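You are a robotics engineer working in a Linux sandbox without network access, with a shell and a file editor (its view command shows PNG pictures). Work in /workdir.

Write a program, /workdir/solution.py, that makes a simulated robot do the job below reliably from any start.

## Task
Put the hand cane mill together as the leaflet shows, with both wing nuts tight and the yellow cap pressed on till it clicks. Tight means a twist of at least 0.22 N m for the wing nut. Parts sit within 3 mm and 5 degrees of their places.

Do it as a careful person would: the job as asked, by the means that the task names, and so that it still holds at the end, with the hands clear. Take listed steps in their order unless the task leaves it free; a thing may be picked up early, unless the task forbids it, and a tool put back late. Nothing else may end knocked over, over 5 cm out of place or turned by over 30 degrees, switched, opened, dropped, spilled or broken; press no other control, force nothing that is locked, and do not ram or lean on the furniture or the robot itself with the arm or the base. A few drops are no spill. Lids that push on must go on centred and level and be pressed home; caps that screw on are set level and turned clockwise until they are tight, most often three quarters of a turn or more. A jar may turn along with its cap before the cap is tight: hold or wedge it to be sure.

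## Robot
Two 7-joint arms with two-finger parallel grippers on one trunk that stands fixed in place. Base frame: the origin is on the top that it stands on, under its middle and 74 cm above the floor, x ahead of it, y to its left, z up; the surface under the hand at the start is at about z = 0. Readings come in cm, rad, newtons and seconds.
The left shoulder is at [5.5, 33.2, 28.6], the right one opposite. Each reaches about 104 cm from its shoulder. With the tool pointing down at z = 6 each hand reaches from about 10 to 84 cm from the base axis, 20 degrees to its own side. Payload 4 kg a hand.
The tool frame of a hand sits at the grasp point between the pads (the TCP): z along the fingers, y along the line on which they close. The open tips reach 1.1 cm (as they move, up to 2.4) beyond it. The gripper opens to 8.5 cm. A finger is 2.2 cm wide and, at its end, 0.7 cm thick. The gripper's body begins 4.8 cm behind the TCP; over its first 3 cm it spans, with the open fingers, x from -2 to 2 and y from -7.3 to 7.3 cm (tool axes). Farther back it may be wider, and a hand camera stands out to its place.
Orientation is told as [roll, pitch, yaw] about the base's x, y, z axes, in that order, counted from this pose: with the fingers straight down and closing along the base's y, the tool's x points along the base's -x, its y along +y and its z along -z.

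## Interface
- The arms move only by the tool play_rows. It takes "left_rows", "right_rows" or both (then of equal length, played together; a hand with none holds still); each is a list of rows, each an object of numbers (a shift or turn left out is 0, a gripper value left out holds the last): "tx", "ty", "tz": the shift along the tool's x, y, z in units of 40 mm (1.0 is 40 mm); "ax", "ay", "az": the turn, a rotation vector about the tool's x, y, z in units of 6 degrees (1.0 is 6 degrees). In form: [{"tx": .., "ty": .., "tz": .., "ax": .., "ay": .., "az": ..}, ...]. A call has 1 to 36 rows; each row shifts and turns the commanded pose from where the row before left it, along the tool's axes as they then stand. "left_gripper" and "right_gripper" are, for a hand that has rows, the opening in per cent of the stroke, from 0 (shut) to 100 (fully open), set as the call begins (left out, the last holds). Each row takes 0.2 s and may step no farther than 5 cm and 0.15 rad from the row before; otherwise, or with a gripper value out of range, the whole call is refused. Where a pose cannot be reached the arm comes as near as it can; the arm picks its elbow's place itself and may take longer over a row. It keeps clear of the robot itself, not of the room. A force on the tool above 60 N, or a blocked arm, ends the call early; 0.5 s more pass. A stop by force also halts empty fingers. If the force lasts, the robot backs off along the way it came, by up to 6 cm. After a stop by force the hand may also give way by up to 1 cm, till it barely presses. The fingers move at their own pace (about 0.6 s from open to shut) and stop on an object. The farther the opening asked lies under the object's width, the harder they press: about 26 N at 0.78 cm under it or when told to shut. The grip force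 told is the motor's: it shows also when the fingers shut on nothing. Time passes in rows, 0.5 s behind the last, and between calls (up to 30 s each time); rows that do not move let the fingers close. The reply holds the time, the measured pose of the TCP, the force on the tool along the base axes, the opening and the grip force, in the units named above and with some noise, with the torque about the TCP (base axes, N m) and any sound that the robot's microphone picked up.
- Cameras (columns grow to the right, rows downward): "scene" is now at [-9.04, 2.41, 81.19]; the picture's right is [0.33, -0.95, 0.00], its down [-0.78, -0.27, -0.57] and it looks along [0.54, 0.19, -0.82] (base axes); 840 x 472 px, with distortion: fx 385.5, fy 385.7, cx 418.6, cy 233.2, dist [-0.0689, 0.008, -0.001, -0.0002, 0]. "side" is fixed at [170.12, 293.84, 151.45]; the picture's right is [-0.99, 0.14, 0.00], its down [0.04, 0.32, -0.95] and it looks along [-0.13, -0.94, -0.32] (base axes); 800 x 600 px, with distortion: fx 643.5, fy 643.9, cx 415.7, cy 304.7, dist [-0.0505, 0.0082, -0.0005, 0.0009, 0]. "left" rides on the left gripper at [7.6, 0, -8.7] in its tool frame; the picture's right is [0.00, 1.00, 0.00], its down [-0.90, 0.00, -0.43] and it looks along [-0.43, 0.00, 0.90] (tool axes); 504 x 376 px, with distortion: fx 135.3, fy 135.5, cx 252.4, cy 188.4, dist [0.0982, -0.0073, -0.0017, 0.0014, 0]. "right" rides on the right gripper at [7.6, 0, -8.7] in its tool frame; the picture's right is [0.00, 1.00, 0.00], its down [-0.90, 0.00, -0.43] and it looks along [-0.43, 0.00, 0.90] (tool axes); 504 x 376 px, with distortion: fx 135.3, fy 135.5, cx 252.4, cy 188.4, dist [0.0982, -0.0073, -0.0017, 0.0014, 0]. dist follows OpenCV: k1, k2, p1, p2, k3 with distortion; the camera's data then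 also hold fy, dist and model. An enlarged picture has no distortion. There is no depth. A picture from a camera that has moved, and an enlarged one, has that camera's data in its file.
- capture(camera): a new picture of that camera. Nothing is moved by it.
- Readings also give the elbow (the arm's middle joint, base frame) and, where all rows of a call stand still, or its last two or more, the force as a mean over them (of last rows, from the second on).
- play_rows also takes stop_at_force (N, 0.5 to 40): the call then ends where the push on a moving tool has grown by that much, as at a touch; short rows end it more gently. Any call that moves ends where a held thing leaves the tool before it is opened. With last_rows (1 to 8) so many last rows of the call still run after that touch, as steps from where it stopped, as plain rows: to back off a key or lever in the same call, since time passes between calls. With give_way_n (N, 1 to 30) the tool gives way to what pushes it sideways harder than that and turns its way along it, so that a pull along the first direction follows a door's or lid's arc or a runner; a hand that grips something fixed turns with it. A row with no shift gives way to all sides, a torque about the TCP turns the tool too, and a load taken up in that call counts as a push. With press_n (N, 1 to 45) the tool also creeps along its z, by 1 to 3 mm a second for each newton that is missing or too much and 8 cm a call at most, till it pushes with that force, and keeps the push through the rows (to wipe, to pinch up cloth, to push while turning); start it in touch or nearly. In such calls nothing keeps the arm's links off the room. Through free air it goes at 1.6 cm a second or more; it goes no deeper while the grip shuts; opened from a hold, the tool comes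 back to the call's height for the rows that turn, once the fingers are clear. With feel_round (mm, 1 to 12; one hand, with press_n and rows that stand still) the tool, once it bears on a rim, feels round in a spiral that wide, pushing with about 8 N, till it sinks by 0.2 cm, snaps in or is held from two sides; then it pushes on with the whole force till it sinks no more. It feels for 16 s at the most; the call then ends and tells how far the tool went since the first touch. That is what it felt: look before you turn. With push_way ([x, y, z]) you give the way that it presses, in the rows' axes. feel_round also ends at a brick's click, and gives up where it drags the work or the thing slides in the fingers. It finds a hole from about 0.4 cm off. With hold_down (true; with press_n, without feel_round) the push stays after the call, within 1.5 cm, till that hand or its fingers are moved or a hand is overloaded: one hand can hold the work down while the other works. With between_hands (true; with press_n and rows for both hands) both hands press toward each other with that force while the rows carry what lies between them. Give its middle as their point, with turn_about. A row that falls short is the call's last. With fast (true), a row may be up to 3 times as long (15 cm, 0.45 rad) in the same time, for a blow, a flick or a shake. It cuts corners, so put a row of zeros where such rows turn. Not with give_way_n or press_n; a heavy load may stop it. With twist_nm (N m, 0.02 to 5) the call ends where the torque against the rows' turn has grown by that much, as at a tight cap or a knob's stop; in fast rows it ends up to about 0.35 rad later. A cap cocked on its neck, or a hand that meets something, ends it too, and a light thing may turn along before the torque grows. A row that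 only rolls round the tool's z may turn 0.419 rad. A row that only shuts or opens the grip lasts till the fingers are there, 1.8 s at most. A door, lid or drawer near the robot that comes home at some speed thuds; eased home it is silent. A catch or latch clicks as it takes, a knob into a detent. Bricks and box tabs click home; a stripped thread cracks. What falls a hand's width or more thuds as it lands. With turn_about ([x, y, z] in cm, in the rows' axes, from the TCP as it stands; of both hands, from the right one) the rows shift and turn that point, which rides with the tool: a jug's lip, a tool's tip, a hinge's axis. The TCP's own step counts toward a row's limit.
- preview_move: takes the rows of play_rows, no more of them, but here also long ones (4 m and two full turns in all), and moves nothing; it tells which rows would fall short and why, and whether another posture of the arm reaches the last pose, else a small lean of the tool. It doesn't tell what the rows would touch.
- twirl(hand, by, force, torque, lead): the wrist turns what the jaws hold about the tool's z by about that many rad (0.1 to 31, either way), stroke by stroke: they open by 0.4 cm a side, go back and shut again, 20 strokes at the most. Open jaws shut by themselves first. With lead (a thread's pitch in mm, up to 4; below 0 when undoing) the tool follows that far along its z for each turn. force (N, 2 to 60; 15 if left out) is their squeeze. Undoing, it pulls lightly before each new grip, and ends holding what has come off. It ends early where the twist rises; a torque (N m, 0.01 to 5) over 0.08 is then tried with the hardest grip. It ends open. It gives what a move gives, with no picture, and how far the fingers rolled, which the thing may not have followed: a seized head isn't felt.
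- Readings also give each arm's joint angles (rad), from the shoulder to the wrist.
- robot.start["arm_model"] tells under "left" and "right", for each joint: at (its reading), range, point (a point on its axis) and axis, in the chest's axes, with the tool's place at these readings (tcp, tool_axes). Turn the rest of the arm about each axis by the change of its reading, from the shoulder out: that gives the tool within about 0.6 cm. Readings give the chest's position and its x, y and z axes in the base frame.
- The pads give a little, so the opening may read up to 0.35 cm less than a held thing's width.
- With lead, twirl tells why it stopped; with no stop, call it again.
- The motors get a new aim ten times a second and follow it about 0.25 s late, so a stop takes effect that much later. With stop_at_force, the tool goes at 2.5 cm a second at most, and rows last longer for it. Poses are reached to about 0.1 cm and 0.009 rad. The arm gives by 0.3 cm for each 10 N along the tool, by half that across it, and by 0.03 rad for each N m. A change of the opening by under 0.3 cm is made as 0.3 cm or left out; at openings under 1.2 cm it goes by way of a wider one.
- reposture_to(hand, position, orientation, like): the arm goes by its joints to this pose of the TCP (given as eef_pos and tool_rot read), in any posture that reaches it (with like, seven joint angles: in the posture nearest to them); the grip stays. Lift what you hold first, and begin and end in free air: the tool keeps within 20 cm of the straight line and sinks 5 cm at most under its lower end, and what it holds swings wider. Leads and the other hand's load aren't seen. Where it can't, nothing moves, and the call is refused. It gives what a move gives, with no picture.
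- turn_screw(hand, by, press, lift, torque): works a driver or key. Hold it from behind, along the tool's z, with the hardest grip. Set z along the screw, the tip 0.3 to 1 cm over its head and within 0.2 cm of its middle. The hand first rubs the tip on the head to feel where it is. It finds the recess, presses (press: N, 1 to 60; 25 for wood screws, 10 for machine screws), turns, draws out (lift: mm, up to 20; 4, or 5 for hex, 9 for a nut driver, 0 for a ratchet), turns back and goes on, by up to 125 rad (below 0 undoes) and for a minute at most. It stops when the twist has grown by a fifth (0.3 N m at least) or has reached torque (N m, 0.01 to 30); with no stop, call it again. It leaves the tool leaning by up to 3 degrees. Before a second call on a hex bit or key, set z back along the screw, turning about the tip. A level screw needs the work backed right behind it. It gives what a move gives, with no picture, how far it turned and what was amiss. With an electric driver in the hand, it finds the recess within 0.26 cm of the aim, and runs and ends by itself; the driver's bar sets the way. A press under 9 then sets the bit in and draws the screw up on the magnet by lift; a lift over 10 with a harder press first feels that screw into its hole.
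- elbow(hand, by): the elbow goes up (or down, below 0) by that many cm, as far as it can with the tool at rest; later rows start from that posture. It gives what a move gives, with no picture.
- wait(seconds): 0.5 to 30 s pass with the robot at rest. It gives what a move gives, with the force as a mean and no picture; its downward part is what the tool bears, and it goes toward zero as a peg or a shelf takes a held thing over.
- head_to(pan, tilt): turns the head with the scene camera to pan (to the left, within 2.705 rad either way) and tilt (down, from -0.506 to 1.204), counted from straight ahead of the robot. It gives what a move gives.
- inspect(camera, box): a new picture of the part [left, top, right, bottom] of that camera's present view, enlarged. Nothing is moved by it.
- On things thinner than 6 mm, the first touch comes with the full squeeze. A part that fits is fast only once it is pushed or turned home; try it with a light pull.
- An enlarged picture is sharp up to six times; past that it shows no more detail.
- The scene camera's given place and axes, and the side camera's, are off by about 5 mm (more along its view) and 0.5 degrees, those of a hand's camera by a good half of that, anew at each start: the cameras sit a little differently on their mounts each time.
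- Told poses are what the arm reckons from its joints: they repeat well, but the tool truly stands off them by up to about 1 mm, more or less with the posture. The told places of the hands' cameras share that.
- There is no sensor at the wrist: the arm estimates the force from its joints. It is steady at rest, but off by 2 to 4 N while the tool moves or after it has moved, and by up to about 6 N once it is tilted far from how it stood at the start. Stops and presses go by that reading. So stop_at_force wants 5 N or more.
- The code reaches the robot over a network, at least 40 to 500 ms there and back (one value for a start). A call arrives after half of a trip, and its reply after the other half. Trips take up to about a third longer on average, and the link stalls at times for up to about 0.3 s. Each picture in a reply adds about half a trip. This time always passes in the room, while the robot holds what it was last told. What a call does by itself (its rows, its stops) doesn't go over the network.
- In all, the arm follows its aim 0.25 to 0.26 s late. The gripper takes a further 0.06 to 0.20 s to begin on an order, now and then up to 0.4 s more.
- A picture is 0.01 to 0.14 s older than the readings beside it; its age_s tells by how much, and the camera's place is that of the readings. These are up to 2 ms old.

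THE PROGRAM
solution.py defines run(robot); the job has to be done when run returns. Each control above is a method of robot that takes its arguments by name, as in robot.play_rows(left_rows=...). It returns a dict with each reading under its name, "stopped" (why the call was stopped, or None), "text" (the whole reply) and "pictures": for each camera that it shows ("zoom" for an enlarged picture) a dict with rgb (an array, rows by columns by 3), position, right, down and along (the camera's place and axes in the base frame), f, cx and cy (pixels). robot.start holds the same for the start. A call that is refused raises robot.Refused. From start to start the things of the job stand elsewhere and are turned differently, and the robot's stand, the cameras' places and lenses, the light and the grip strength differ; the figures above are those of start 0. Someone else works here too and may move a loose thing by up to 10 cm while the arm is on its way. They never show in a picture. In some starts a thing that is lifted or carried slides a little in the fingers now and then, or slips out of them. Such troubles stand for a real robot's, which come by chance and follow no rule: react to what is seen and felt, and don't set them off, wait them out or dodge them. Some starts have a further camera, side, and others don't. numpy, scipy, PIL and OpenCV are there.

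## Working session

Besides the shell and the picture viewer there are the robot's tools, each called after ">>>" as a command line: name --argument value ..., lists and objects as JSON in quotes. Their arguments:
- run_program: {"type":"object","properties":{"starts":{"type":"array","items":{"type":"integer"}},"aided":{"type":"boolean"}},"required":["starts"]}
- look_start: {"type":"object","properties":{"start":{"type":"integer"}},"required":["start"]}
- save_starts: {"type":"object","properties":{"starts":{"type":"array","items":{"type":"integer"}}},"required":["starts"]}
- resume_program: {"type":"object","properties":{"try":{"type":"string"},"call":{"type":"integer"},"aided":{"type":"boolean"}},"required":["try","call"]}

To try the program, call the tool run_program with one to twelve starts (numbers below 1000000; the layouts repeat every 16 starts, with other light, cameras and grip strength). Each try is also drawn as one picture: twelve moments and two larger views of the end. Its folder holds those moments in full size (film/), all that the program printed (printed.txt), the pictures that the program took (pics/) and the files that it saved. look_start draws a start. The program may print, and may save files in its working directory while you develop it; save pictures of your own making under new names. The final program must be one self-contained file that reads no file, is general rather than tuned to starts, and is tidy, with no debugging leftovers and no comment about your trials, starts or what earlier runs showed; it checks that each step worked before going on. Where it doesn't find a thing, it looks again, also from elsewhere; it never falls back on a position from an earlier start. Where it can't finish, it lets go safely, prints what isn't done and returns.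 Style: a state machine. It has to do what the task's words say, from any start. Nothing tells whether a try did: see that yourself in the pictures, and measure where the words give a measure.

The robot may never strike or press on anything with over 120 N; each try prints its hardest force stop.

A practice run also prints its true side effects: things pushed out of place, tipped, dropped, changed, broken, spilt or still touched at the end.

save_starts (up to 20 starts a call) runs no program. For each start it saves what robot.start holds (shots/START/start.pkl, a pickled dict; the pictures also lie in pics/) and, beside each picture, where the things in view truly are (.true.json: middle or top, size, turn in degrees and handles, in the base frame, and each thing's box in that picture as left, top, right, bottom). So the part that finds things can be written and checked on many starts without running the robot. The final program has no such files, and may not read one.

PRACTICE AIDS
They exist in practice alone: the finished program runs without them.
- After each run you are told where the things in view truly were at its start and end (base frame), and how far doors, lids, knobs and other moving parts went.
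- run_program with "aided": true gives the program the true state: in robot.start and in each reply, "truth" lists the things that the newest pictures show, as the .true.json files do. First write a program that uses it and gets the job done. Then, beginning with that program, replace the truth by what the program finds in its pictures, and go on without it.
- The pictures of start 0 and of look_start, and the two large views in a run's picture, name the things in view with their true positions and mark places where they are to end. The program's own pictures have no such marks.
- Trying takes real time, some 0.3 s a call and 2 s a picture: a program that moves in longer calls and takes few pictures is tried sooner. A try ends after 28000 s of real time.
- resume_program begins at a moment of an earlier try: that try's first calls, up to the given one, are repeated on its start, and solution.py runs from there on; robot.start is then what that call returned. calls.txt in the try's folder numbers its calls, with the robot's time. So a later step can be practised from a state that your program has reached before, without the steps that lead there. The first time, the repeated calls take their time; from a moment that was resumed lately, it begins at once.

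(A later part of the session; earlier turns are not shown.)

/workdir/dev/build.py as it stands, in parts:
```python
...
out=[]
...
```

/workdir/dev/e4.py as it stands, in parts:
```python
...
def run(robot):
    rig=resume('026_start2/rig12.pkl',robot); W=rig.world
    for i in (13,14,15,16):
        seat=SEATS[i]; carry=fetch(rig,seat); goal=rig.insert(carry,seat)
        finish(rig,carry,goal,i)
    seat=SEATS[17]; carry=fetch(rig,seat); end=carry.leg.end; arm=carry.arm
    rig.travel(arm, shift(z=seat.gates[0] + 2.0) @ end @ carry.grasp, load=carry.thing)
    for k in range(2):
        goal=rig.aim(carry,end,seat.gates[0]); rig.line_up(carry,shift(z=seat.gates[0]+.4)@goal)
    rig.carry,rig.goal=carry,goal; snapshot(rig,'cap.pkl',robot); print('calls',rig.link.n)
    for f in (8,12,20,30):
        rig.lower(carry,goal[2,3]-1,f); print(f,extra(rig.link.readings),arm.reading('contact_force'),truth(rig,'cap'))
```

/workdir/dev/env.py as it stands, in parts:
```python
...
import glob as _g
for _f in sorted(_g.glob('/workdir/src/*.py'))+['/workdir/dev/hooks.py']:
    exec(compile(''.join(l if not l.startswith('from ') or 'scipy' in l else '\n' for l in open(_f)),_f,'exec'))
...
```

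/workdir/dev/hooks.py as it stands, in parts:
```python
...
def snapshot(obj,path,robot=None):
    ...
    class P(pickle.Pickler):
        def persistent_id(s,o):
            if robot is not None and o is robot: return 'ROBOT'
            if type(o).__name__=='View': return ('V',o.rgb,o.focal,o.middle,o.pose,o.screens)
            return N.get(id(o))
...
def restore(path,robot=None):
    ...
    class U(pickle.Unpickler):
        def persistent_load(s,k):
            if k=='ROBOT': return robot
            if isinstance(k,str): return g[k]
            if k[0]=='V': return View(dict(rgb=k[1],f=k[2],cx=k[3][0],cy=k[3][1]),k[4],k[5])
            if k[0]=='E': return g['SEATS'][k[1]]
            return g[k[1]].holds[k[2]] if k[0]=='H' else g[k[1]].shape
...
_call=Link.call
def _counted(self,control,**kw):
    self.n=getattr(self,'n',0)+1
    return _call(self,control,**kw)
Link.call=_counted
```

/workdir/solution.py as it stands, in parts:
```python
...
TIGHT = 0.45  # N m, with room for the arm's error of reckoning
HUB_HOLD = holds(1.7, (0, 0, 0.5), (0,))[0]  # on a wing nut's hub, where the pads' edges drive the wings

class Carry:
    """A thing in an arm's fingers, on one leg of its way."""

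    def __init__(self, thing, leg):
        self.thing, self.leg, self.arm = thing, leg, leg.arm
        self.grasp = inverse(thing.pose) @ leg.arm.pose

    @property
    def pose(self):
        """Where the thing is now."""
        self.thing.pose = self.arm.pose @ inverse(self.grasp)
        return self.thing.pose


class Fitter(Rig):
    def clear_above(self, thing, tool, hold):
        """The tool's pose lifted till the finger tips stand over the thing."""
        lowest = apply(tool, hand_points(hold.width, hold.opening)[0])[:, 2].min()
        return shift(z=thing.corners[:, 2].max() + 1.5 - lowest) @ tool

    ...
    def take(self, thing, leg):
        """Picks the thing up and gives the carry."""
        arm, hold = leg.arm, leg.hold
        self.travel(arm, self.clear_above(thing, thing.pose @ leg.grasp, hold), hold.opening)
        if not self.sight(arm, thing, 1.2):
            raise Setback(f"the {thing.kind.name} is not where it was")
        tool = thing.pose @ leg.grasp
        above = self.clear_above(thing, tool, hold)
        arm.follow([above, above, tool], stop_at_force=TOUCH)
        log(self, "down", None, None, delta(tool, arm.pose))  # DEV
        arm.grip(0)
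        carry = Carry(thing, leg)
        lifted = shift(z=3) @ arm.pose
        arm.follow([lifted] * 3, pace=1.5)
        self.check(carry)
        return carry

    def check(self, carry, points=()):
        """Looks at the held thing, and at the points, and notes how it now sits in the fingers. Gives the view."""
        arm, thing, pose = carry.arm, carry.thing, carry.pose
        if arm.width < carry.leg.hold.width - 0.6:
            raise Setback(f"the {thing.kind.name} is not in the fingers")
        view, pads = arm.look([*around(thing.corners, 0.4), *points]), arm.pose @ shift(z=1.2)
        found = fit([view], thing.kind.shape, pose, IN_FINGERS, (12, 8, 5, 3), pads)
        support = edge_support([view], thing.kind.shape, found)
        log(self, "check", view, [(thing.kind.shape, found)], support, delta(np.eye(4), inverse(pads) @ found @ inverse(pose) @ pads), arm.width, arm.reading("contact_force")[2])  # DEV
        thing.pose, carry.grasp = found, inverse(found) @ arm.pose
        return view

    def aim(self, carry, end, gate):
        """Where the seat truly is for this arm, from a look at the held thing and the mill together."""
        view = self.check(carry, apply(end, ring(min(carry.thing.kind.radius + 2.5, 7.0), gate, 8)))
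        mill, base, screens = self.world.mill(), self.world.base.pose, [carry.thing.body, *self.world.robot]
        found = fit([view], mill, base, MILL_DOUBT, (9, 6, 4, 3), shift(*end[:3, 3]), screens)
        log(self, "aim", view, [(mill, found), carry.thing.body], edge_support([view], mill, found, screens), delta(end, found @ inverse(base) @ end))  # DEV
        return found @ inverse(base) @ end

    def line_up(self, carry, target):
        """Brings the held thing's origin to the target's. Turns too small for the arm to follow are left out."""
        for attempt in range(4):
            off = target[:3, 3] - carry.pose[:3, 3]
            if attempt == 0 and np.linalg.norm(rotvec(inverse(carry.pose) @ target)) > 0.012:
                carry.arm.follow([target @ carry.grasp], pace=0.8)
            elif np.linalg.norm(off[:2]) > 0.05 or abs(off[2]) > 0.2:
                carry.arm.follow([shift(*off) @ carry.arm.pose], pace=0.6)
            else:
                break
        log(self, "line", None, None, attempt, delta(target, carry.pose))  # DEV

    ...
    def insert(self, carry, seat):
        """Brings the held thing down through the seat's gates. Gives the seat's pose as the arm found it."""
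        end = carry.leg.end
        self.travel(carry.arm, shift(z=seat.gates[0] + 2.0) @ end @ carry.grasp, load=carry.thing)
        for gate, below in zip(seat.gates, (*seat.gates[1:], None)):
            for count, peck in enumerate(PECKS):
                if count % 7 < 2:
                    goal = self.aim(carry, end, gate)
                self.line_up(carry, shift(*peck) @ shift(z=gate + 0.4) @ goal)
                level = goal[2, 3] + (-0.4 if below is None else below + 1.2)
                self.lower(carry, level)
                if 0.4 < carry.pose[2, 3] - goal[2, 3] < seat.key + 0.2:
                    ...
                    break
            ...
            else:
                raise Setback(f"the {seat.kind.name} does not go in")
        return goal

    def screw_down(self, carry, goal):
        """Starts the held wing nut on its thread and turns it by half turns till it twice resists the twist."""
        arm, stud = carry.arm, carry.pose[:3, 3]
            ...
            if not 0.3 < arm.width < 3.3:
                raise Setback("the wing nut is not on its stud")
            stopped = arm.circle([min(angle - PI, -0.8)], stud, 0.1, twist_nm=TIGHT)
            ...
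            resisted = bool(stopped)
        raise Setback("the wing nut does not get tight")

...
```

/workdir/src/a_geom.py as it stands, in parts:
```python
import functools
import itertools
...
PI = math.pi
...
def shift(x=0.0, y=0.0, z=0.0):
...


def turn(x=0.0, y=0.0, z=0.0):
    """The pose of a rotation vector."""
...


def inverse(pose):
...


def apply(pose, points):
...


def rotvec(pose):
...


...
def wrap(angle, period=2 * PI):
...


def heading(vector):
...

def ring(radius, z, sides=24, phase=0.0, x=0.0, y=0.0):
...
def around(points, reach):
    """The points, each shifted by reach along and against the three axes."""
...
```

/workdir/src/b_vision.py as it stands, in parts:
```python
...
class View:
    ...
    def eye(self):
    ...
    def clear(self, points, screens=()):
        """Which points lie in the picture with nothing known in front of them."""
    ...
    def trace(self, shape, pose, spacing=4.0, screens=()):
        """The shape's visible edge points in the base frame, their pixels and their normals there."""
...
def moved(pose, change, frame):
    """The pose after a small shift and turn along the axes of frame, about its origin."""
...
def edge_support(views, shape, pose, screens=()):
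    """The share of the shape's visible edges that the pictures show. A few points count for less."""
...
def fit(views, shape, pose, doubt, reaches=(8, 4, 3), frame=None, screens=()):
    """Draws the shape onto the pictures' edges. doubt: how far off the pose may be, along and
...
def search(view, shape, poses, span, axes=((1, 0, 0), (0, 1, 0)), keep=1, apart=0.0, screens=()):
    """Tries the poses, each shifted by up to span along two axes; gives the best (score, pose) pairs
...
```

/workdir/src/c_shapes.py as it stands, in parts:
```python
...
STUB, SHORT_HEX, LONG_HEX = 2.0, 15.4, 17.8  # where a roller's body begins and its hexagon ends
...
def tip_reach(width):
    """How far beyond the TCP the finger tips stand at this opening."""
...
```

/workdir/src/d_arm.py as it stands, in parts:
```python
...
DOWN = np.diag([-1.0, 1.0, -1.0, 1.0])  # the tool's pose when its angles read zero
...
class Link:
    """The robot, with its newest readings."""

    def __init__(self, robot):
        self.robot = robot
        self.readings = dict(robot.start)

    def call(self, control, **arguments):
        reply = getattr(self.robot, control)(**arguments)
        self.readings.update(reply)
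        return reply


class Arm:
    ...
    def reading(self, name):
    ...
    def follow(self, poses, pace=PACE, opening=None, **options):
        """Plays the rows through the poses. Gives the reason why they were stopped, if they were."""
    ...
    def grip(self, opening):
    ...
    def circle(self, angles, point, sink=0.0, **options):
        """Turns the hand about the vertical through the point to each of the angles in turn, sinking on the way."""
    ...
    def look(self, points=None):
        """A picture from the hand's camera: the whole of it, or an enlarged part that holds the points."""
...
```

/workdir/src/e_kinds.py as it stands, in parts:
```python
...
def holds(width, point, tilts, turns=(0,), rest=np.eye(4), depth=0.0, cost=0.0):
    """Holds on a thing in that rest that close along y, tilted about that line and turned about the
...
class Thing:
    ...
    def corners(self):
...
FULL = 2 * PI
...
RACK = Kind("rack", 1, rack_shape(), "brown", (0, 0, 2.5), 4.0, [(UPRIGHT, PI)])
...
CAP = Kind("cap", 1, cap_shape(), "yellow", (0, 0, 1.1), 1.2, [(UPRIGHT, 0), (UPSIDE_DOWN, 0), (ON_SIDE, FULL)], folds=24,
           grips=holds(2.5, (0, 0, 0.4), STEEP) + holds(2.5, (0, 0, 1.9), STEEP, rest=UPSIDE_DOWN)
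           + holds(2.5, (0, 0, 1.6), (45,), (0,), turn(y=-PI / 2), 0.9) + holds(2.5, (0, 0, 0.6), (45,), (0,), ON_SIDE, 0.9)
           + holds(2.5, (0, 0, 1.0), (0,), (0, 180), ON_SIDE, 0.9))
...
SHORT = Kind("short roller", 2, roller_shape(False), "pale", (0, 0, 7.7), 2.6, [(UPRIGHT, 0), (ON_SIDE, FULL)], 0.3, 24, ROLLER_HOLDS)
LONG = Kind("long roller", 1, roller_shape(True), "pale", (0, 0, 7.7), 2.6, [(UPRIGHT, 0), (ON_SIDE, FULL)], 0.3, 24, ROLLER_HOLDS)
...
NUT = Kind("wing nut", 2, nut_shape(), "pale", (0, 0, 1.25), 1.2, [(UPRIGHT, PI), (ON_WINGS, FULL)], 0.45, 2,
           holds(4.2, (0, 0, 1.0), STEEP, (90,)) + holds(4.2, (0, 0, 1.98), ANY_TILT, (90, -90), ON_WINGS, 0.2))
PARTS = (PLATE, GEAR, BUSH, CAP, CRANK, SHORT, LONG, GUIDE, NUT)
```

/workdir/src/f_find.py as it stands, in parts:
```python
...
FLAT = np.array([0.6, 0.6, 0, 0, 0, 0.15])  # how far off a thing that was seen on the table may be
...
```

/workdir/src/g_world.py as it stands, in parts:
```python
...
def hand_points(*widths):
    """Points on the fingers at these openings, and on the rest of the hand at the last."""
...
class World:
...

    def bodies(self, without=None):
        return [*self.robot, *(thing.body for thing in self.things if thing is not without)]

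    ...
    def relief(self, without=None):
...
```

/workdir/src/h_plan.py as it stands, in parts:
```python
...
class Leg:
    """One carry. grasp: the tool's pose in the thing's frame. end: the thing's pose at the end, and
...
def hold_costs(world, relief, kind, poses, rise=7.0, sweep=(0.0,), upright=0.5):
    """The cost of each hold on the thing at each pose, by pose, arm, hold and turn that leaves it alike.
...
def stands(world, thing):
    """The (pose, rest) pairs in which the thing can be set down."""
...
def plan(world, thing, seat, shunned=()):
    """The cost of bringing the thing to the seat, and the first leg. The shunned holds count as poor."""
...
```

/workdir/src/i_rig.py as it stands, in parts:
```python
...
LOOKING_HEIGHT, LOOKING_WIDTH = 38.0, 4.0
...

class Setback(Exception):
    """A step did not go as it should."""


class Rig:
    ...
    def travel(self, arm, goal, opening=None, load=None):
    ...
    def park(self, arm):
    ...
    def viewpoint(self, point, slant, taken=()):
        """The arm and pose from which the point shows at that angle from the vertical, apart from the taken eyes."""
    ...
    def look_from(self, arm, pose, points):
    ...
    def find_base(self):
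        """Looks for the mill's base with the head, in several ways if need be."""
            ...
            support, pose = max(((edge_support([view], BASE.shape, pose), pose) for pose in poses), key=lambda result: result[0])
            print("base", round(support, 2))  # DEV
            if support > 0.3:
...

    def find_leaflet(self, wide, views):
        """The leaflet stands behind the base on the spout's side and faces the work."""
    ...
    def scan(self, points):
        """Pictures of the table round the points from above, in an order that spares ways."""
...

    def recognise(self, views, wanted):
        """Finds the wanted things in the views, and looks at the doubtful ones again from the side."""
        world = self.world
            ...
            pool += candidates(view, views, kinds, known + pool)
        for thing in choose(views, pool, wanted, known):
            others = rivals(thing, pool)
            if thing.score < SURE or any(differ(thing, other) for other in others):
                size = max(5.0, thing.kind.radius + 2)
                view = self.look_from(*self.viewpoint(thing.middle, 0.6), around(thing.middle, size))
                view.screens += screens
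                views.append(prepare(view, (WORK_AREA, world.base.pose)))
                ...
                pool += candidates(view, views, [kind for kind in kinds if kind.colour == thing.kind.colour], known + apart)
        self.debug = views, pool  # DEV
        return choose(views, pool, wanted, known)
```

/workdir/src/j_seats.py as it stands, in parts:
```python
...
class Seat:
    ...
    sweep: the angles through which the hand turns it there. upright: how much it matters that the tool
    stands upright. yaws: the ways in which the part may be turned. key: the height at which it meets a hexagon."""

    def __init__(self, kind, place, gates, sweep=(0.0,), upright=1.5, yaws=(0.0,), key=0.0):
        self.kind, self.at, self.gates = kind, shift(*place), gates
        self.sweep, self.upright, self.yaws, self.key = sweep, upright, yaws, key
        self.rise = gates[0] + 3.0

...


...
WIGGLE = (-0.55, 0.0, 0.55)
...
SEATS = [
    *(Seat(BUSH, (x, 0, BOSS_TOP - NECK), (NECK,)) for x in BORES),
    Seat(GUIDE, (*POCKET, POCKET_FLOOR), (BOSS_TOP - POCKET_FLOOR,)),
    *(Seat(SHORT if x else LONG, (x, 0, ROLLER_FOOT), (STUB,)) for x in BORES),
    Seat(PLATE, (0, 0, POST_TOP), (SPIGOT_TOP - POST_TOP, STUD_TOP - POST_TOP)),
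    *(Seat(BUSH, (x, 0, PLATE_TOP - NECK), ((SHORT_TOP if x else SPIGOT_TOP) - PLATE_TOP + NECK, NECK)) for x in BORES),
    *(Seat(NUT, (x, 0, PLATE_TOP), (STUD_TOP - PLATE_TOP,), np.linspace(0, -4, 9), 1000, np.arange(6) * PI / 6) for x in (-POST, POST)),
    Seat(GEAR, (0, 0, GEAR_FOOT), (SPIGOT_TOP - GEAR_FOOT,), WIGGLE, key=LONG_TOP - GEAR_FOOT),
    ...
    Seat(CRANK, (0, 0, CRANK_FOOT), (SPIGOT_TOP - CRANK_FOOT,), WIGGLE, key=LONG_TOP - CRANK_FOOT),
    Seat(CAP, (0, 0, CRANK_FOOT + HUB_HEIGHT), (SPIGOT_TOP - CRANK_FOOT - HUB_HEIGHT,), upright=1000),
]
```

>>> resume_program --try "026_start2" --call 449 --aided true

```text
start 2: the program ran to its end; ended at 1177 s after 89 calls; force stops 0; side effects: trapiche cap is still touched; picture: runs/029_start2/film.png
truly, at the start (base frame, cm): flanged bush middle [43.4, 4.9, 1.3], turned -1.0 degrees; flanged bush middle [59.6, -23.6, 1.3], turned 90.0 degrees; flanged bush middle [47.0, -13.2, 1.3], turned -23.0 degrees; flanged bush middle [31.0, 23.9, 1.3], turned 165.0 degrees; flanged bush middle [49.9, 6.8, 1.3], turned -32.0 degrees; flanged bush middle [36.5, -25.5, 1.3], turned 127.0 degrees; short-shaft roller middle [20.2, 5.2, 7.7], turned 170.0 degrees; gear middle [32.9, 46.6, 1.2], turned 70.0 degrees; long-shaft roller middle [51.7, -21.8, 9.4], turned -81.0 degrees; gear middle [42.2, 49.8, 1.2], turned -49.0 degrees; short-shaft roller middle [54.9, -12.8, 7.7], turned 96.0 degrees; gear middle [56.5, 32.4, 1.2], turned -57.0 degrees; bearing plate middle [57.1, 9.1, 0.7], turned -94.0 degrees; crank middle [56.1, 61.8, 3.9], turned 30.0 degrees; cane guide middle [22.1, 25.1, 4.5], turned 47.0 degrees; wing nut middle [50.0, 53.2, 0.7], turned 113.0 degrees
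truly, at the end (base frame, cm): short-shaft roller middle [40.1, 19.5, 11.5], turned -105.0 degrees; gear middle [40.1, 30.5, 18.0], turned 54.0 degrees; long-shaft roller middle [40.2, 25.0, 13.2], turned 39.0 degrees; gear middle [40.1, 19.5, 18.0], turned -174.0 degrees; short-shaft roller middle [40.1, 30.5, 11.5], turned 3.0 degrees; gear middle [40.2, 25.0, 18.0], turned -18.0 degrees; bearing plate middle [40.0, 25.0, 14.9], turned -90.0 degrees; crank middle [39.3, 30.6, 22.9], turned 99.0 degrees; cane guide middle [44.5, 22.3, 7.7], turned 90.0 degrees; wing nut middle [40.0, 37.5, 16.8], turned -176.0 degrees; wing nut middle [40.0, 12.5, 16.8], turned 125.0 degrees; shaft cap middle [40.2, 25.0, 22.6], turned -83.0 degrees; roller block middle [36.0, -8.0, 1.4], turned 90.0 degrees
69 sight 0.87 [-.02 -.06 .00 .00 -.00 -20.7]
  470 down [-.06 -.03 -.05 .63 .28 .23]
  473 check 0.77 [-.02 -.03 .01 .10 .11 .04] 2.32 -3.30
  475 check 0.77 [-.01 -.01 .02 -.12 -.10 -.16] 2.32 -2.60
  475 aim 0.80 [-.05 .07 -.04 -.00 .00 .13]
  476 line 1 [.03 .03 .03 .19 -.00 .31]
  477 lower True 0.41
  480 sits 0.86 [.07 -.08 .04 -.37 -.10 .23]
done 14 calls 480 t 1075.3
15 gear left 0.5 rest None
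  482 sight 0.91 [.12 -.04 .00 -.00 -.00 41.8]
  483 down [.02 .01 .02 .04 -.18 .07]
  486 check 0.84 [.01 .04 -.02 .07 .09 -.01] 2.27 -2.30
  488 check 0.84 [.01 -.00 .00 -.06 .02 .01] 2.27 -2.10
  488 aim 0.73 [-.01 -.11 -.09 .00 .00 -.16]
  489 line 1 [.04 .02 .05 -.09 .02 .47]
  490 lower True 2.58
  492 lower True 0.47
  495 sits 0.90 [.01 .09 .11 .01 -.03 .37]
done 15 calls 495 t 1105.5
16 crank left 0.3 rest None
  497 sight 0.90 [-.03 -.05 -.00 -.00 -.00 .28]
  498 down [-.02 .01 -.05 -.17 -.10 .43]
  501 check 0.86 [-.03 .00 .01 -.16 -.07 -.37] 1.79 -2.10
  503 check 0.87 [-.00 -.02 -.01 -.17 -.00 .30] 1.79 -2.10
  503 aim 0.67 [-.01 .06 .05 .00 .00 -.19]
  507 line 3 [-.03 .04 -.07 .33 -.53 -.54]
  508 lower True 2.34
  510 lower True 0.64
  513 sits 0.36 [.04 .04 -.03 -.32 -.88 -2.4]
done 16 calls 513 t 1139.2
17 cap left 0.3 rest None
  515 sight 0.84 [.03 -.00 -.00 -.00 .00 -.00]
  516 down [-.00 .02 -.10 -.03 -.22 -.33]
  519 check 0.84 [-.07 -.02 .07 -.14 -2.0 .46] 2.48 -0.70
  521 check 0.85 [.03 .00 -.04 .13 .63 -.05] 2.48 0.00
  521 aim 0.44 [-.02 .26 -.14 -.00 .00 .64]
  525 line 3 [.04 -.01 .02 -.88 .10 -.65]
  526 check 0.88 [-.00 .00 .01 -.05 .04 .12] 2.48 0.00
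  526 aim 0.43 [-.01 .25 -.18 -.00 .00 .75]
  530 line 3 [.05 .02 .01 -.02 .15 .02]
calls 530
  531 lower True 1.43
8 ["stopped in row 8 (left hand): the force on the tool changed by as much as was asked; the commanded pose now lies on the row's line, as far along as the tool got"] [1.  0.8 1.7] [(40.1, 25.2, 22.8, -84.0, 1)]
  533 lower True 1.43
12 ["stopped in row 5 (left hand): the force on the tool changed by as much as was asked; the commanded pose now lies on the row's line, as far along as the tool got"] [0.6 0.5 2. ] [(40.1, 25.1, 22.8, -84.0, 1)]
  535 lower True 1.33
20 ['heard: snap', "stopped in row 7 (left hand): the force on the tool changed by as much as was asked; the commanded pose now lies on the row's line, as far along as the tool got"] [ 0.  -0.3 -1.4] [(40.1, 25.1, 22.6, -84.0, 0)]
  537 lower False 1.27
30 [] [-4.2 -0.1 25. ] [(40.2, 25.0, 22.6, -83.0, 0)]
```

```bash
cd /workdir && python3 - <<'E'
s=open('src/d_arm.py').read()
s=s.replace('''    """The robot, with its newest readings."""''','''    """The robot, with its newest readings and the sounds that it has heard."""''')
s=s.replace('''        self.readings = dict(robot.start)
''','''        self.readings = dict(robot.start)
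        self.sounds = []
''')
s=s.replace('''        self.readings.update(reply)
        return reply''','''        self.readings.update(reply)
        self.sounds += [line for line in reply["text"].splitlines() if line.startswith("heard")]
        return reply''')
open('src/d_arm.py','w').write(s)

s=open('src/i_rig.py').read()
s=s.replace('''

class Setback''','''TILES = [(x, y, 0) for x in (46, 23, 0, -23, -46) for y in (-11, 13)]  # in the base's frame


class Setback''')
s=s.replace('''    def recognise(self''','''    def survey(self):
        """Finds the base, the leaflet, the rack and as many of the parts as show from above."""
        world = self.world
        for arm in self.arms:
            self.park(arm)
        wide = [self.find_base()]
        tiles = apply(world.base.pose, TILES)
        views = self.scan(tiles[:4])
        wide.append(min(self.arms, key=lambda arm: arm.parked).look())
        views += self.scan(tiles[4:])
        world.base.pose = fit(views, *world.base.body, FLAT * 1.5, (14, 8, 4, 3))
        self.find_leaflet(wide, views)
        self.recognise(views, world.missing())
        log(self, "survey", None, None, len(views), len(world.loose), [kind.name for kind in world.missing()], [round(a.mount_support, 2) for a in self.arms])  # DEV

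    def seek(self, near):
        """Looks for the missing parts, first near that point, from above and then from the side."""
        tiles = sorted(apply(self.world.base.pose, TILES), key=lambda tile: np.linalg.norm(tile - near))
        for slant, point in itertools.product((0.0, 0.55), [near * (1, 1, 0), *tiles]):
            if not set(self.world.missing()) & set(PARTS):
                break
            self.recognise([self.look_from(*self.viewpoint(point, slant), point + ring(17, 0, 8))], self.world.missing())
            log(self, "seek", None, None, slant, point, [kind.name for kind in self.world.missing()])  # DEV

    def recognise(self''')
s=s.replace('''        self.debug = views, pool  # DEV
        return choose(views, pool, wanted, known)''','''        for thing in choose(views, pool, wanted, known):
            if thing.kind is RACK:
                world.rack = thing
            else:
                world.loose.append(thing)
        snapshot((world.things, views, pool), f"{self.link.n:03d}_views.pkl")  # DEV''')
s=s.replace('"""Finds the wanted things in the views, and looks at the doubtful ones again from the side."""','"""Notes the wanted things that the views show, after a second look at the doubtful ones from the side."""')
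open('src/i_rig.py','w').write(s)

s=open('src/g_world.py').read()
s=s.replace('''    def bodies(self''','''    def missing(self):
        """The kinds of the things that have not been found, one entry for each."""
        return [kind for kind in (RACK, *PARTS) for _ in range(kind.count - sum(thing.kind is kind for thing in self.things))]

    def bodies(self''')
open('src/g_world.py','w').write(s)

s=open('src/h_plan.py').read()
s+='''

def plan_aside(world, carry):
    """The best leg that sets the held thing down again, or None."""
    thing, leg = carry.thing, carry.leg
    kind, stops = thing.kind, stands(world, thing)
    if not stops:
        return None
    costs = hold_costs(world, world.relief(thing), kind, [pose for pose, _ in stops])[:, world.arms.index(leg.arm), kind.holds.index(leg.hold)]
    stop, left = np.unravel_index(costs.argmin(), costs.shape)
    pose, rest = stops[stop]
    end = pose @ kind.alike[left] @ leg.hold.pose @ inverse(leg.grasp)
    return Leg(leg.arm, leg.hold, leg.grasp, end, rest) if np.isfinite(costs.min()) else None
'''
open('src/h_plan.py','w').write(s)
E
cat > src/k_skills.py <<'E'
from j_seats import *  # DEV


# ----------------------------------------------------------------------------------------------
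# Taking, setting down and fitting parts
# ----------------------------------------------------------------------------------------------
SHOWS = 0.45  # the share of a thing's edges that must show for it to be there
TOUCH = 8.0  # N
IN_FINGERS = np.array([0.25, 0.05, 0.25, 0.01, 0.06, 0.02])  # how far off a held thing may be, in the tool's axes
MILL_DOUBT = np.array([0.15, 0.15, 0.08, 0, 0, 0.003])
SEAT_DOUBT = np.array([0.1, 0.1, 0.3, 0.02, 0.02, 0.1])
PECKS = [np.zeros(3), np.zeros(3), *ring(0.13, 0, 6), *ring(0.25, 0, 8)]
THREAD_PITCH, THREAD_LENGTH = 0.125, 0.75
TIGHT = 0.45  # N m, with room for the arm's error of reckoning
HUB_HOLD = holds(1.7, (0, 0, 0.5), (0,))[0]  # on a wing nut's hub, where the pads' edges drive the wings
HARDEST_PRESS = 50.0  # N


class Lost(Setback):
    """A thing is not where it should be. near: where to look for it first."""

    def __init__(self, thing, near, how):
        super().__init__(f"the {thing.kind.name} {how}")
        self.thing, self.near = thing, near


class Carry:
    """A thing in an arm's fingers, on one leg of its way."""

    def __init__(self, thing, leg):
        self.thing, self.leg, self.arm = thing, leg, leg.arm
        self.grasp = inverse(thing.pose) @ leg.arm.pose

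    @property
    def pose(self):
        """Where the thing is now."""
        self.thing.pose = self.arm.pose @ inverse(self.grasp)
        return self.thing.pose

    @property
    def empty(self):
        return self.arm.width < self.leg.hold.width - 0.6

    def over(self, goal):
        return self.pose[2, 3] - goal[2, 3]


def best_fit(view, shape, poses, doubt, frame, screens=()):
    """The (support, pose) of the best of the fits that begin at the poses. The first is trusted a little more."""
    fits = [fit([view], shape, pose, doubt, (12, 8, 5, 3), frame, screens) for pose in poses]
    supports = np.array([edge_support([view], shape, pose, screens) for pose in fits])
    best = (supports + 0.03 * (np.arange(len(fits)) == 0)).argmax()
    return supports[best], fits[best]


class Fitter(Rig):
    """The rig with the skills that the assembly takes."""
    carry = None

    def clear_above(self, thing, tool, hold):
        """The tool's pose lifted till the finger tips stand over the thing."""
        lowest = apply(tool, hand_points(hold.width, hold.opening)[0])[:, 2].min()
        return shift(z=thing.corners[:, 2].max() + 1.5 - lowest) @ tool

    def sight(self, arm, thing, span=1.2):
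        """Looks for the thing near where it should lie, and notes where it truly does."""
        view, screens, middle = arm.look(around(thing.corners, span)), self.world.bodies(thing), shift(*thing.middle)
        turns = np.radians((0, -12, 12, -24, 24)) if thing.kind.rests[thing.rest][1] else (0,)
        poses = [moved(thing.pose, (0, 0, 0, 0, 0, angle), middle) for angle in turns]
        poses = [thing.pose, *(pose for _, pose in search(view, thing.kind.shape, poses, span, keep=5, screens=screens))]
        support, pose = best_fit(view, thing.kind.shape, poses, FLAT * (1, 1, 1, 1, 1, len(turns) > 1), middle, screens)
        log(self, "sight", view, [(thing.kind.shape, pose)], support, delta(thing.pose, pose))  # DEV
        if support < SHOWS:
            raise Lost(thing, thing.middle, "is not where it was")
        thing.pose = pose

    def take(self, thing, leg):
        """Picks the thing up."""
        arm, hold = leg.arm, leg.hold
        self.travel(arm, self.clear_above(thing, thing.pose @ leg.grasp, hold), hold.opening)
        self.sight(arm, thing)
        tool = thing.pose @ leg.grasp
        above = self.clear_above(thing, tool, hold)
        arm.follow([above, above, tool], stop_at_force=TOUCH)
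        log(self, "down", None, None, delta(tool, arm.pose))  # DEV
        if np.linalg.norm((arm.pose - tool)[:3, 3]) > 0.5:
            arm.follow([above] * 2, pace=2.0)
            raise Lost(thing, thing.middle, "could not be reached")
        arm.grip(0)
        self.carry = Carry(thing, leg)
        arm.follow([shift(z=3) @ arm.pose] * 3, pace=1.5)
        self.check()

    def check(self, points=()):
        """Looks at the held thing, and at the points, and notes how it now sits in the fingers. Gives the view."""
        carry = self.carry
        arm, thing, pose = carry.arm, carry.thing, carry.pose
        if carry.empty:
            raise Setback(f"the {thing.kind.name} is not in the fingers")
        view, pads = arm.look([*around(thing.corners, 0.6), *points]), arm.pose @ shift(z=1.2)
        poses = [moved(pose, (0, 0, 0, 0, angle, 0), pads) for angle in np.linspace(-0.36, 0.36, 9)]
        poses = [pose, *(slid for _, slid in search(view, thing.kind.shape, poses, 1.0, pads[:3, [0, 2]].T, keep=2))]
        support, found = best_fit(view, thing.kind.shape, poses, IN_FINGERS, pads)
        log(self, "check", view, [(thing.kind.shape, found)], support, delta(np.eye(4), inverse(pads) @ found @ inverse(pose) @ pads), arm.width, arm.reading("contact_force")[2])  # DEV
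        thing.pose, carry.grasp = found, inverse(found) @ arm.pose
        return view

    def bring(self, pose):
        self.travel(self.carry.arm, pose @ self.carry.grasp, load=self.carry.thing)

    def aim(self, gate):
        """Where the seat truly is for this arm, from a look at the held thing and the mill together."""
        thing, end = self.carry.thing, self.carry.leg.end
        view = self.check(apply(end, ring(min(thing.kind.radius + 2.5, 7.0), gate, 8)))
        mill, base, screens = self.world.mill(), self.world.base.pose, [thing.body, *self.world.robot]
        found = fit([view], mill, base, MILL_DOUBT, (9, 6, 4, 3), shift(*end[:3, 3]), screens)
        log(self, "aim", view, [(mill, found), thing.body], edge_support([view], mill, found, screens), delta(end, found @ inverse(base) @ end))  # DEV
        return found @ inverse(base) @ end

    def line_up(self, target):
        """Brings the held thing's origin to the target's. Turns too small for the arm to follow are left out."""
        carry = self.carry
        for attempt in range(4):
            off = target[:3, 3] - carry.pose[:3, 3]
            if attempt == 0 and np.linalg.norm(rotvec(inverse(carry.pose) @ target)) > 0.012:
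                carry.arm.follow([target @ carry.grasp], pace=0.8)
            elif np.linalg.norm(off[:2]) > 0.05 or abs(off[2]) > 0.2:
                carry.arm.follow([shift(*off) @ carry.arm.pose], pace=0.6)
            else:
                break
        log(self, "line", None, None, attempt, delta(target, carry.pose))  # DEV

    def lower(self, goal, height, force=TOUCH):
        """Lowers the held thing straight to that height over the goal, slowly at first, unless it meets something."""
        carry = self.carry
        drop, tool = carry.over(goal) - height, carry.arm.pose
        poses = [shift(z=-depth) @ tool for depth in (*np.arange(0.15, min(drop, 0.8), 0.15), drop)]
        stopped = carry.arm.follow(poses, pace=0.4, stop_at_force=force)
        log(self, "lower", None, None, bool(stopped), carry.over(goal))  # DEV

    def insert(self, seat):
        """Brings the held thing down through the seat's gates. Gives the seat's pose as the arm found it."""
        carry = self.carry
        self.bring(shift(z=seat.gates[0] + 2.0) @ carry.leg.end)
        for gate, below in zip(seat.gates, (*seat.gates[1:], None)):
            height = seat.landing - 0.4 if below is None else below + 1.2
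            for count, peck in enumerate(PECKS):
                if count % 7 < 2:
                    goal = self.aim(gate)
                self.line_up(shift(*peck) @ shift(z=gate + 0.4) @ goal)
                self.lower(goal, height)
                if 0.4 < carry.over(goal) < seat.key + 0.2:
                    self.wiggle(goal)
                    self.lower(goal, height)
                if carry.over(goal) < height + (0.8 if below is None else 0.4) and not carry.empty:
                    break
                carry.arm.follow([shift(z=gate + 0.9 - carry.over(goal)) @ carry.arm.pose] * 2, pace=0.8)
                if carry.empty:
                    raise Setback(f"the {seat.kind.name} is not in the fingers")
            else:
                raise Setback(f"the {seat.kind.name} does not go in")
        return goal

    def wiggle(self, goal):
        """Turns the held part to and fro under a light push, so that its bore finds the shaft's hexagon."""
        carry = self.carry
        stopped = carry.arm.circle([WIGGLE[0], WIGGLE[-1], 0.0], carry.pose[:3, 3], press_n=6)
        log(self, "wiggle", None, None, stopped, delta(goal, carry.pose))  # DEV

    def screw_down(self, goal):
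        """Starts the held wing nut on its thread and turns it by half turns till it twice resists the twist."""
        carry = self.carry
        arm, stud = carry.arm, carry.pose[:3, 3]
        start = turn(z=heading(-arm.pose[:3, 0])) @ HUB_HOLD.pose
        arm.circle([-PI / 2], stud, press_n=6)
        carry.grasp = HUB_HOLD.pose
        angle, total, resisted = PI / 2, PI / 2, False
        for stroke in range(20):
            back = PI / 2 if stroke == 0 else PI if angle > PI - 0.2 else 0.0
            angle -= back
            foot = goal[2, 3] + max(0.0, THREAD_LENGTH - THREAD_PITCH * total / FULL)
            tool = shift(*stud[:2], foot) @ turn(z=-angle) @ start
            arm.grip(carry.leg.hold.opening)
            arm.circle([back], stud)
            arm.follow([tool])
            arm.grip(0)
            if not 0.3 < arm.width < 3.3:
                raise Setback("the wing nut is not on its stud")
            stopped = arm.circle([min(angle - PI, -0.8)], stud, 0.1, twist_nm=TIGHT)
            gone = wrap(rotvec(inverse(tool) @ arm.pose)[2] - PI / 2) + PI / 2
            angle, total = angle + gone, total + gone
            if stopped or stroke == 0: log(self, "stroke", None, None, stopped and stopped[:60], gone, total / FULL, arm.width, (arm.pose - tool)[:3, 3], arm.reading("contact_force"))  # DEV
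            if stopped and resisted and gone < 0.7:
                return
            resisted = bool(stopped)
        raise Setback("the wing nut does not get tight")

    def clicked(self):
        return any("snap" in sound or "click" in sound for sound in self.link.sounds)

    def press_home(self, arm, cap):
        """Presses on the cap's top with shut fingers, a little harder each time, till it clicks."""
        top = shift(*cap.middle[:2], cap.corners[:, 2].max() + tip_reach(0) + 0.6) @ turn(z=heading(-arm.pose[:3, 0])) @ DOWN
        arm.follow([shift(z=1) @ top] * 3, opening=0)
        arm.follow([top])
        idle = arm.reading("contact_force")[2]
        while not self.clicked() and arm.reading("contact_force")[2] - idle < HARDEST_PRESS and arm.pose[2, 3] > top[2, 3] - 2.0:
            if arm.follow([shift(z=-0.2) @ arm.pose] * 2):
                break
        log(self, "press", None, None, self.link.sounds, arm.reading("contact_force")[2] - idle, delta(top, arm.pose))  # DEV
        arm.follow([shift(z=3) @ top] * 2, pace=2.0, opening=LOOKING_WIDTH)

    def let_go(self):
        """Opens the fingers and lifts them clear."""
        carry, self.carry = self.carry, None
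        carry.thing.pose = carry.pose
        carry.arm.grip(carry.leg.hold.opening)
        carry.arm.follow([self.clear_above(carry.thing, carry.arm.pose, carry.leg.hold)] * 3, pace=2.0)

    def height_over(self, arm, thing, goal):
        """How high the thing shows over the goal. Notes its pose."""
        view, screens = arm.look(around(thing.corners, 1.5)), self.world.bodies(thing)
        turns = (0, -0.2, 0.2, -0.4, 0.4) if thing.kind.rests[0][1] else (0,)
        poses = [shift(z=rise) @ goal @ turn(z=angle) for rise in np.arange(0, 2.1, 0.2) for angle in turns]
        poses = [goal, *(pose for _, pose in search(view, thing.kind.shape, poses, 0.1, keep=3, screens=screens))]
        support, found = best_fit(view, thing.kind.shape, poses, SEAT_DOUBT, None, screens)
        log(self, "sits", view, [(thing.kind.shape, found)], support, delta(goal, found))  # DEV
        if support < 0.8 * SHOWS:
            raise Lost(thing, thing.middle, "is not at its place")
        thing.pose, thing.rest = found, 0
        return found[2, 3] - goal[2, 3]

    def set_down(self):
        """Sets the held thing down where its leg ends."""
        thing, leg = self.carry.thing, self.carry.leg
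        gate = STUB if thing.kind in (SHORT, LONG) else 0.0
        self.bring(shift(z=gate + 3.0) @ leg.end)
        self.check()
        self.line_up(shift(z=gate + 0.5) @ leg.end)
        self.lower(leg.end, -0.15, 6.0)
        self.let_go()
        thing.pose, thing.rest = shift(*(thing.pose - leg.end)[:2, 3]) @ leg.end, leg.rest
        self.sight(leg.arm, thing)
E
cat > src/l_job.py <<'E'
from k_skills import *  # DEV


# ----------------------------------------------------------------------------------------------
# The job as a state machine. Each state does one step and gives the state that follows.
# ----------------------------------------------------------------------------------------------
PATIENCE = 12  # steps that may go wrong or be added for one seat


class Job:
    def __init__(self, robot):
        self.rig = Fitter(robot)
        self.world = self.rig.world
        self.thing = self.leg = self.goal = self.setback = None
        self.near = None  # where a missing part was last known
        self.shunned, self.tries = [], 0

    @property
    def seat(self):
        return SEATS[len(self.world.seated)]

    def run(self, state):
        while state:
            try:
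                state = state()
            except (Setback, self.rig.link.robot.Refused) as setback:
                print(f"Setback: {setback}")
                self.setback, self.tries = setback, self.tries + 1
                state = self.recover if self.tries <= PATIENCE else self.give_up

    def survey(self):
        self.rig.survey()
        self.near = self.world.base.middle
        self.world.surveyed = True
        return self.seek

    def seek(self):
        self.rig.seek(self.near)
        return self.choose

    def choose(self):
        """Picks the part for the next seat, and how to take it."""
        if len(self.world.seated) == len(SEATS):
            return self.finish
        plans = [(*plan(self.world, thing, self.seat, self.shunned), thing) for thing in self.world.loose if thing.kind is self.seat.kind]
        cost, self.leg, self.thing = min(plans, key=lambda option: option[0], default=(np.inf, None, None))
        log(self.rig, "CHOOSE", None, None, len(self.world.seated), self.seat.kind.name, float(cost), self.leg and (self.leg.arm.side, self.seat.kind.holds.index(self.leg.hold), self.thing.rest, self.leg.rest))  # DEV
        save_job(self)  # DEV
        return self.pick if np.isfinite(cost) else self.give_up

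    def pick(self):
        self.rig.take(self.thing, self.leg)
        return self.place if self.leg.rest is None else self.restand

    def restand(self):
        self.rig.set_down()
        self.tries += 1
        return self.choose if self.tries <= PATIENCE else self.give_up

    def place(self):
        self.rig.link.sounds.clear()
        self.goal = self.rig.insert(self.seat)
        return self.tighten if self.seat.kind is NUT else self.release

    def tighten(self):
        self.rig.screw_down(self.goal)
        self.goal = self.goal @ turn(z=rotvec(inverse(self.goal) @ self.rig.carry.pose)[2])
        return self.release

    def release(self):
        self.rig.let_go()
        return self.press if self.seat.kind is CAP else self.confirm

    def press(self):
        if not self.rig.clicked():
            self.rig.press_home(self.leg.arm, self.thing)
        return self.confirm

    def confirm(self):
        """Counts the part as seated if it shows at its place."""
        if self.rig.height_over(self.leg.arm, self.thing, self.goal) > 0.45:
            raise Setback(f"the {self.thing.kind.name} sits too high")
        if self.seat.kind is CAP and not self.rig.clicked():
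            raise Setback("the cap has not clicked")
        self.thing.pose = self.leg.end @ turn(z=rotvec(inverse(self.leg.end) @ self.thing.pose)[2])
        self.world.loose.remove(self.thing)
        self.world.seated.append(self.thing)
        self.shunned, self.tries = [], 0
        return self.choose

    def recover(self):
        """Frees the hand, and forgets the place of a part that has gone astray."""
        rig, carry = self.rig, self.rig.carry
        if not self.world.surveyed:
            return self.survey
        if self.leg:
            self.shunned.append(self.leg.hold)
        if carry and carry.empty:
            rig.carry = None
            self.setback = Lost(carry.thing, carry.pose[:3, 3], "has slipped out")
        elif carry:
            self.put_aside()
        if isinstance(self.setback, Lost):
            self.world.loose.remove(self.setback.thing)
            self.near = self.setback.near
        return self.seek

    def put_aside(self):
        leg = plan_aside(self.world, self.rig.carry)
        if leg is None:
            raise Setback("there is no place to set the part down")
        self.rig.carry.leg = leg
        self.rig.set_down()

    def give_up(self):
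        for step in (self.put_aside, self.rig.let_go):
            with contextlib.suppress(Setback, self.rig.link.robot.Refused):
                if self.rig.carry:
                    step()
        return self.finish

    def finish(self):
        for arm in self.rig.arms:
            with contextlib.suppress(Setback, self.rig.link.robot.Refused):
                if not arm.parked:
                    self.rig.park(arm)
        left = [seat.kind.name for seat in SEATS[len(self.world.seated):]]
        print("Not fitted: " + ", ".join(left) if left else "The mill is put together.")


def run(robot):
    job = Job(robot)
    job.run(job.survey)
E
python3 - <<'E'
s=open('/workdir/src/a_geom.py').read()
s=s.replace("import functools","import contextlib\nimport functools",1); open('/workdir/src/a_geom.py','w').write(s)
s=open('/workdir/src/j_seats.py').read()
s=s.replace("key=0.0):","key=0.0, landing=0.0):").replace("        self.rise =","        self.landing = landing\n        self.rise =")
s=s.replace('''key: the height at which it meets a hexagon."""''','''key: the height at which it meets a
    hexagon. landing: the height at which it comes to rest before it is screwed or pressed home."""''')
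s=s.replace("np.arange(6) * PI / 6) for","np.arange(6) * PI / 6, landing=0.7)\n      for").replace("upright=1000),","upright=1000, landing=0.4),")
open('/workdir/src/j_seats.py','w').write(s)
E
cat > dev/x1.py <<'E'
def delta(a,b): return np.r_[(b[:3,3]-a[:3,3]),rotvec(b@inverse(a))*100].round(2)
def fmt(x):
    if isinstance(x,np.ndarray): return '['+' '.join(f'{v:.2f}'.replace('0.','.',abs(v)<1) if abs(v)<1 else f'{v:.1f}' for v in x)+']'
    return f'{x:.2f}' if isinstance(x,float) else str(x)
_out=[]
def say(*a):
    with open('log.txt','a') as f: f.write(' '.join(map(str,a))+'\n')
_print=print
def print(*a,**k):
    say('!',*a); _print(*[str(x)[:110] for x in a],**k)
def log(rig,what,view,items,*values):
    say(rig.link.n,what,*map(fmt,values))
    if view is None: return
    im=cv2.resize(view.rgb,None,fx=1.5,fy=1.5,interpolation=cv2.INTER_CUBIC).copy()
    for shape,pose in items:
        _,px,_=view.trace(shape,pose,5.0,[o for o in items if o[0] is not shape])
        for u,v in (px+0.5)*1.5-0.5: cv2.circle(im,(int(round(u)),int(round(v))),1,(255,0,255),-1)
    cv2.imwrite(f'{rig.link.n:03d}_{what}.jpg',im[...,::-1])
    snapshot((view,items),f'{rig.link.n:03d}_{what}.pkl')
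def save_job(job):
    s,job.setback=job.setback,None
    snapshot(job,f'job{job.rig.link.n:03d}.pkl',job.rig.link.robot); job.setback=s
def resume(path,robot):
    job=restore('/workdir/runs/'+path,robot); job.rig.link.readings.update(robot.start); return job
E
sed -i 's/        return _call(self,control,\*\*kw)/XX/' dev/hooks.py; python3 - <<'E'
s=open('/workdir/dev/hooks.py').read()
s=s.replace('''    return _call(self,control,**kw)''','''    r=_call(self,control,**kw)
    for l in r['text'].splitlines():
        if l.startswith('heard') or (l.startswith('stopped') and 'as much as was asked' not in l and 'torque grew' not in l): say(self.n,'*',r['clock'],l[:170])
    return r''')
s=s.replace("return ('V',o.rgb,","return ('V',cv2.imencode('.png',o.rgb)[1],").replace("dict(rgb=k[1],","dict(rgb=k[1] if k[1].ndim==3 else cv2.imdecode(k[1],1),")
open('/workdir/dev/hooks.py','w').write(s)
E
sed -i 's/print("base", round(support, 2))  # DEV/log(self, "base", None, None, support)  # DEV/' src/i_rig.py
python3 dev/build.py dev/hooks.py dev/x1.py; cat dev/env.py; df -h /workdir | tail -1; du -sh runs
```

```text
1743 lines
import sys; sys.path[:0]=['/workdir/src','/workdir/dev']
import glob as _g
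for _f in sorted(_g.glob('/workdir/src/*.py'))+['/workdir/dev/hooks.py']:
    exec(compile(''.join(l if not l.startswith('from ') or 'scipy' in l else '\n' for l in open(_f)),_f,'exec'))
from meas import draw,tile,bundle
from truth import truth
/dev/vda        252G  2.1G   80G   3% /
592M	runs
```

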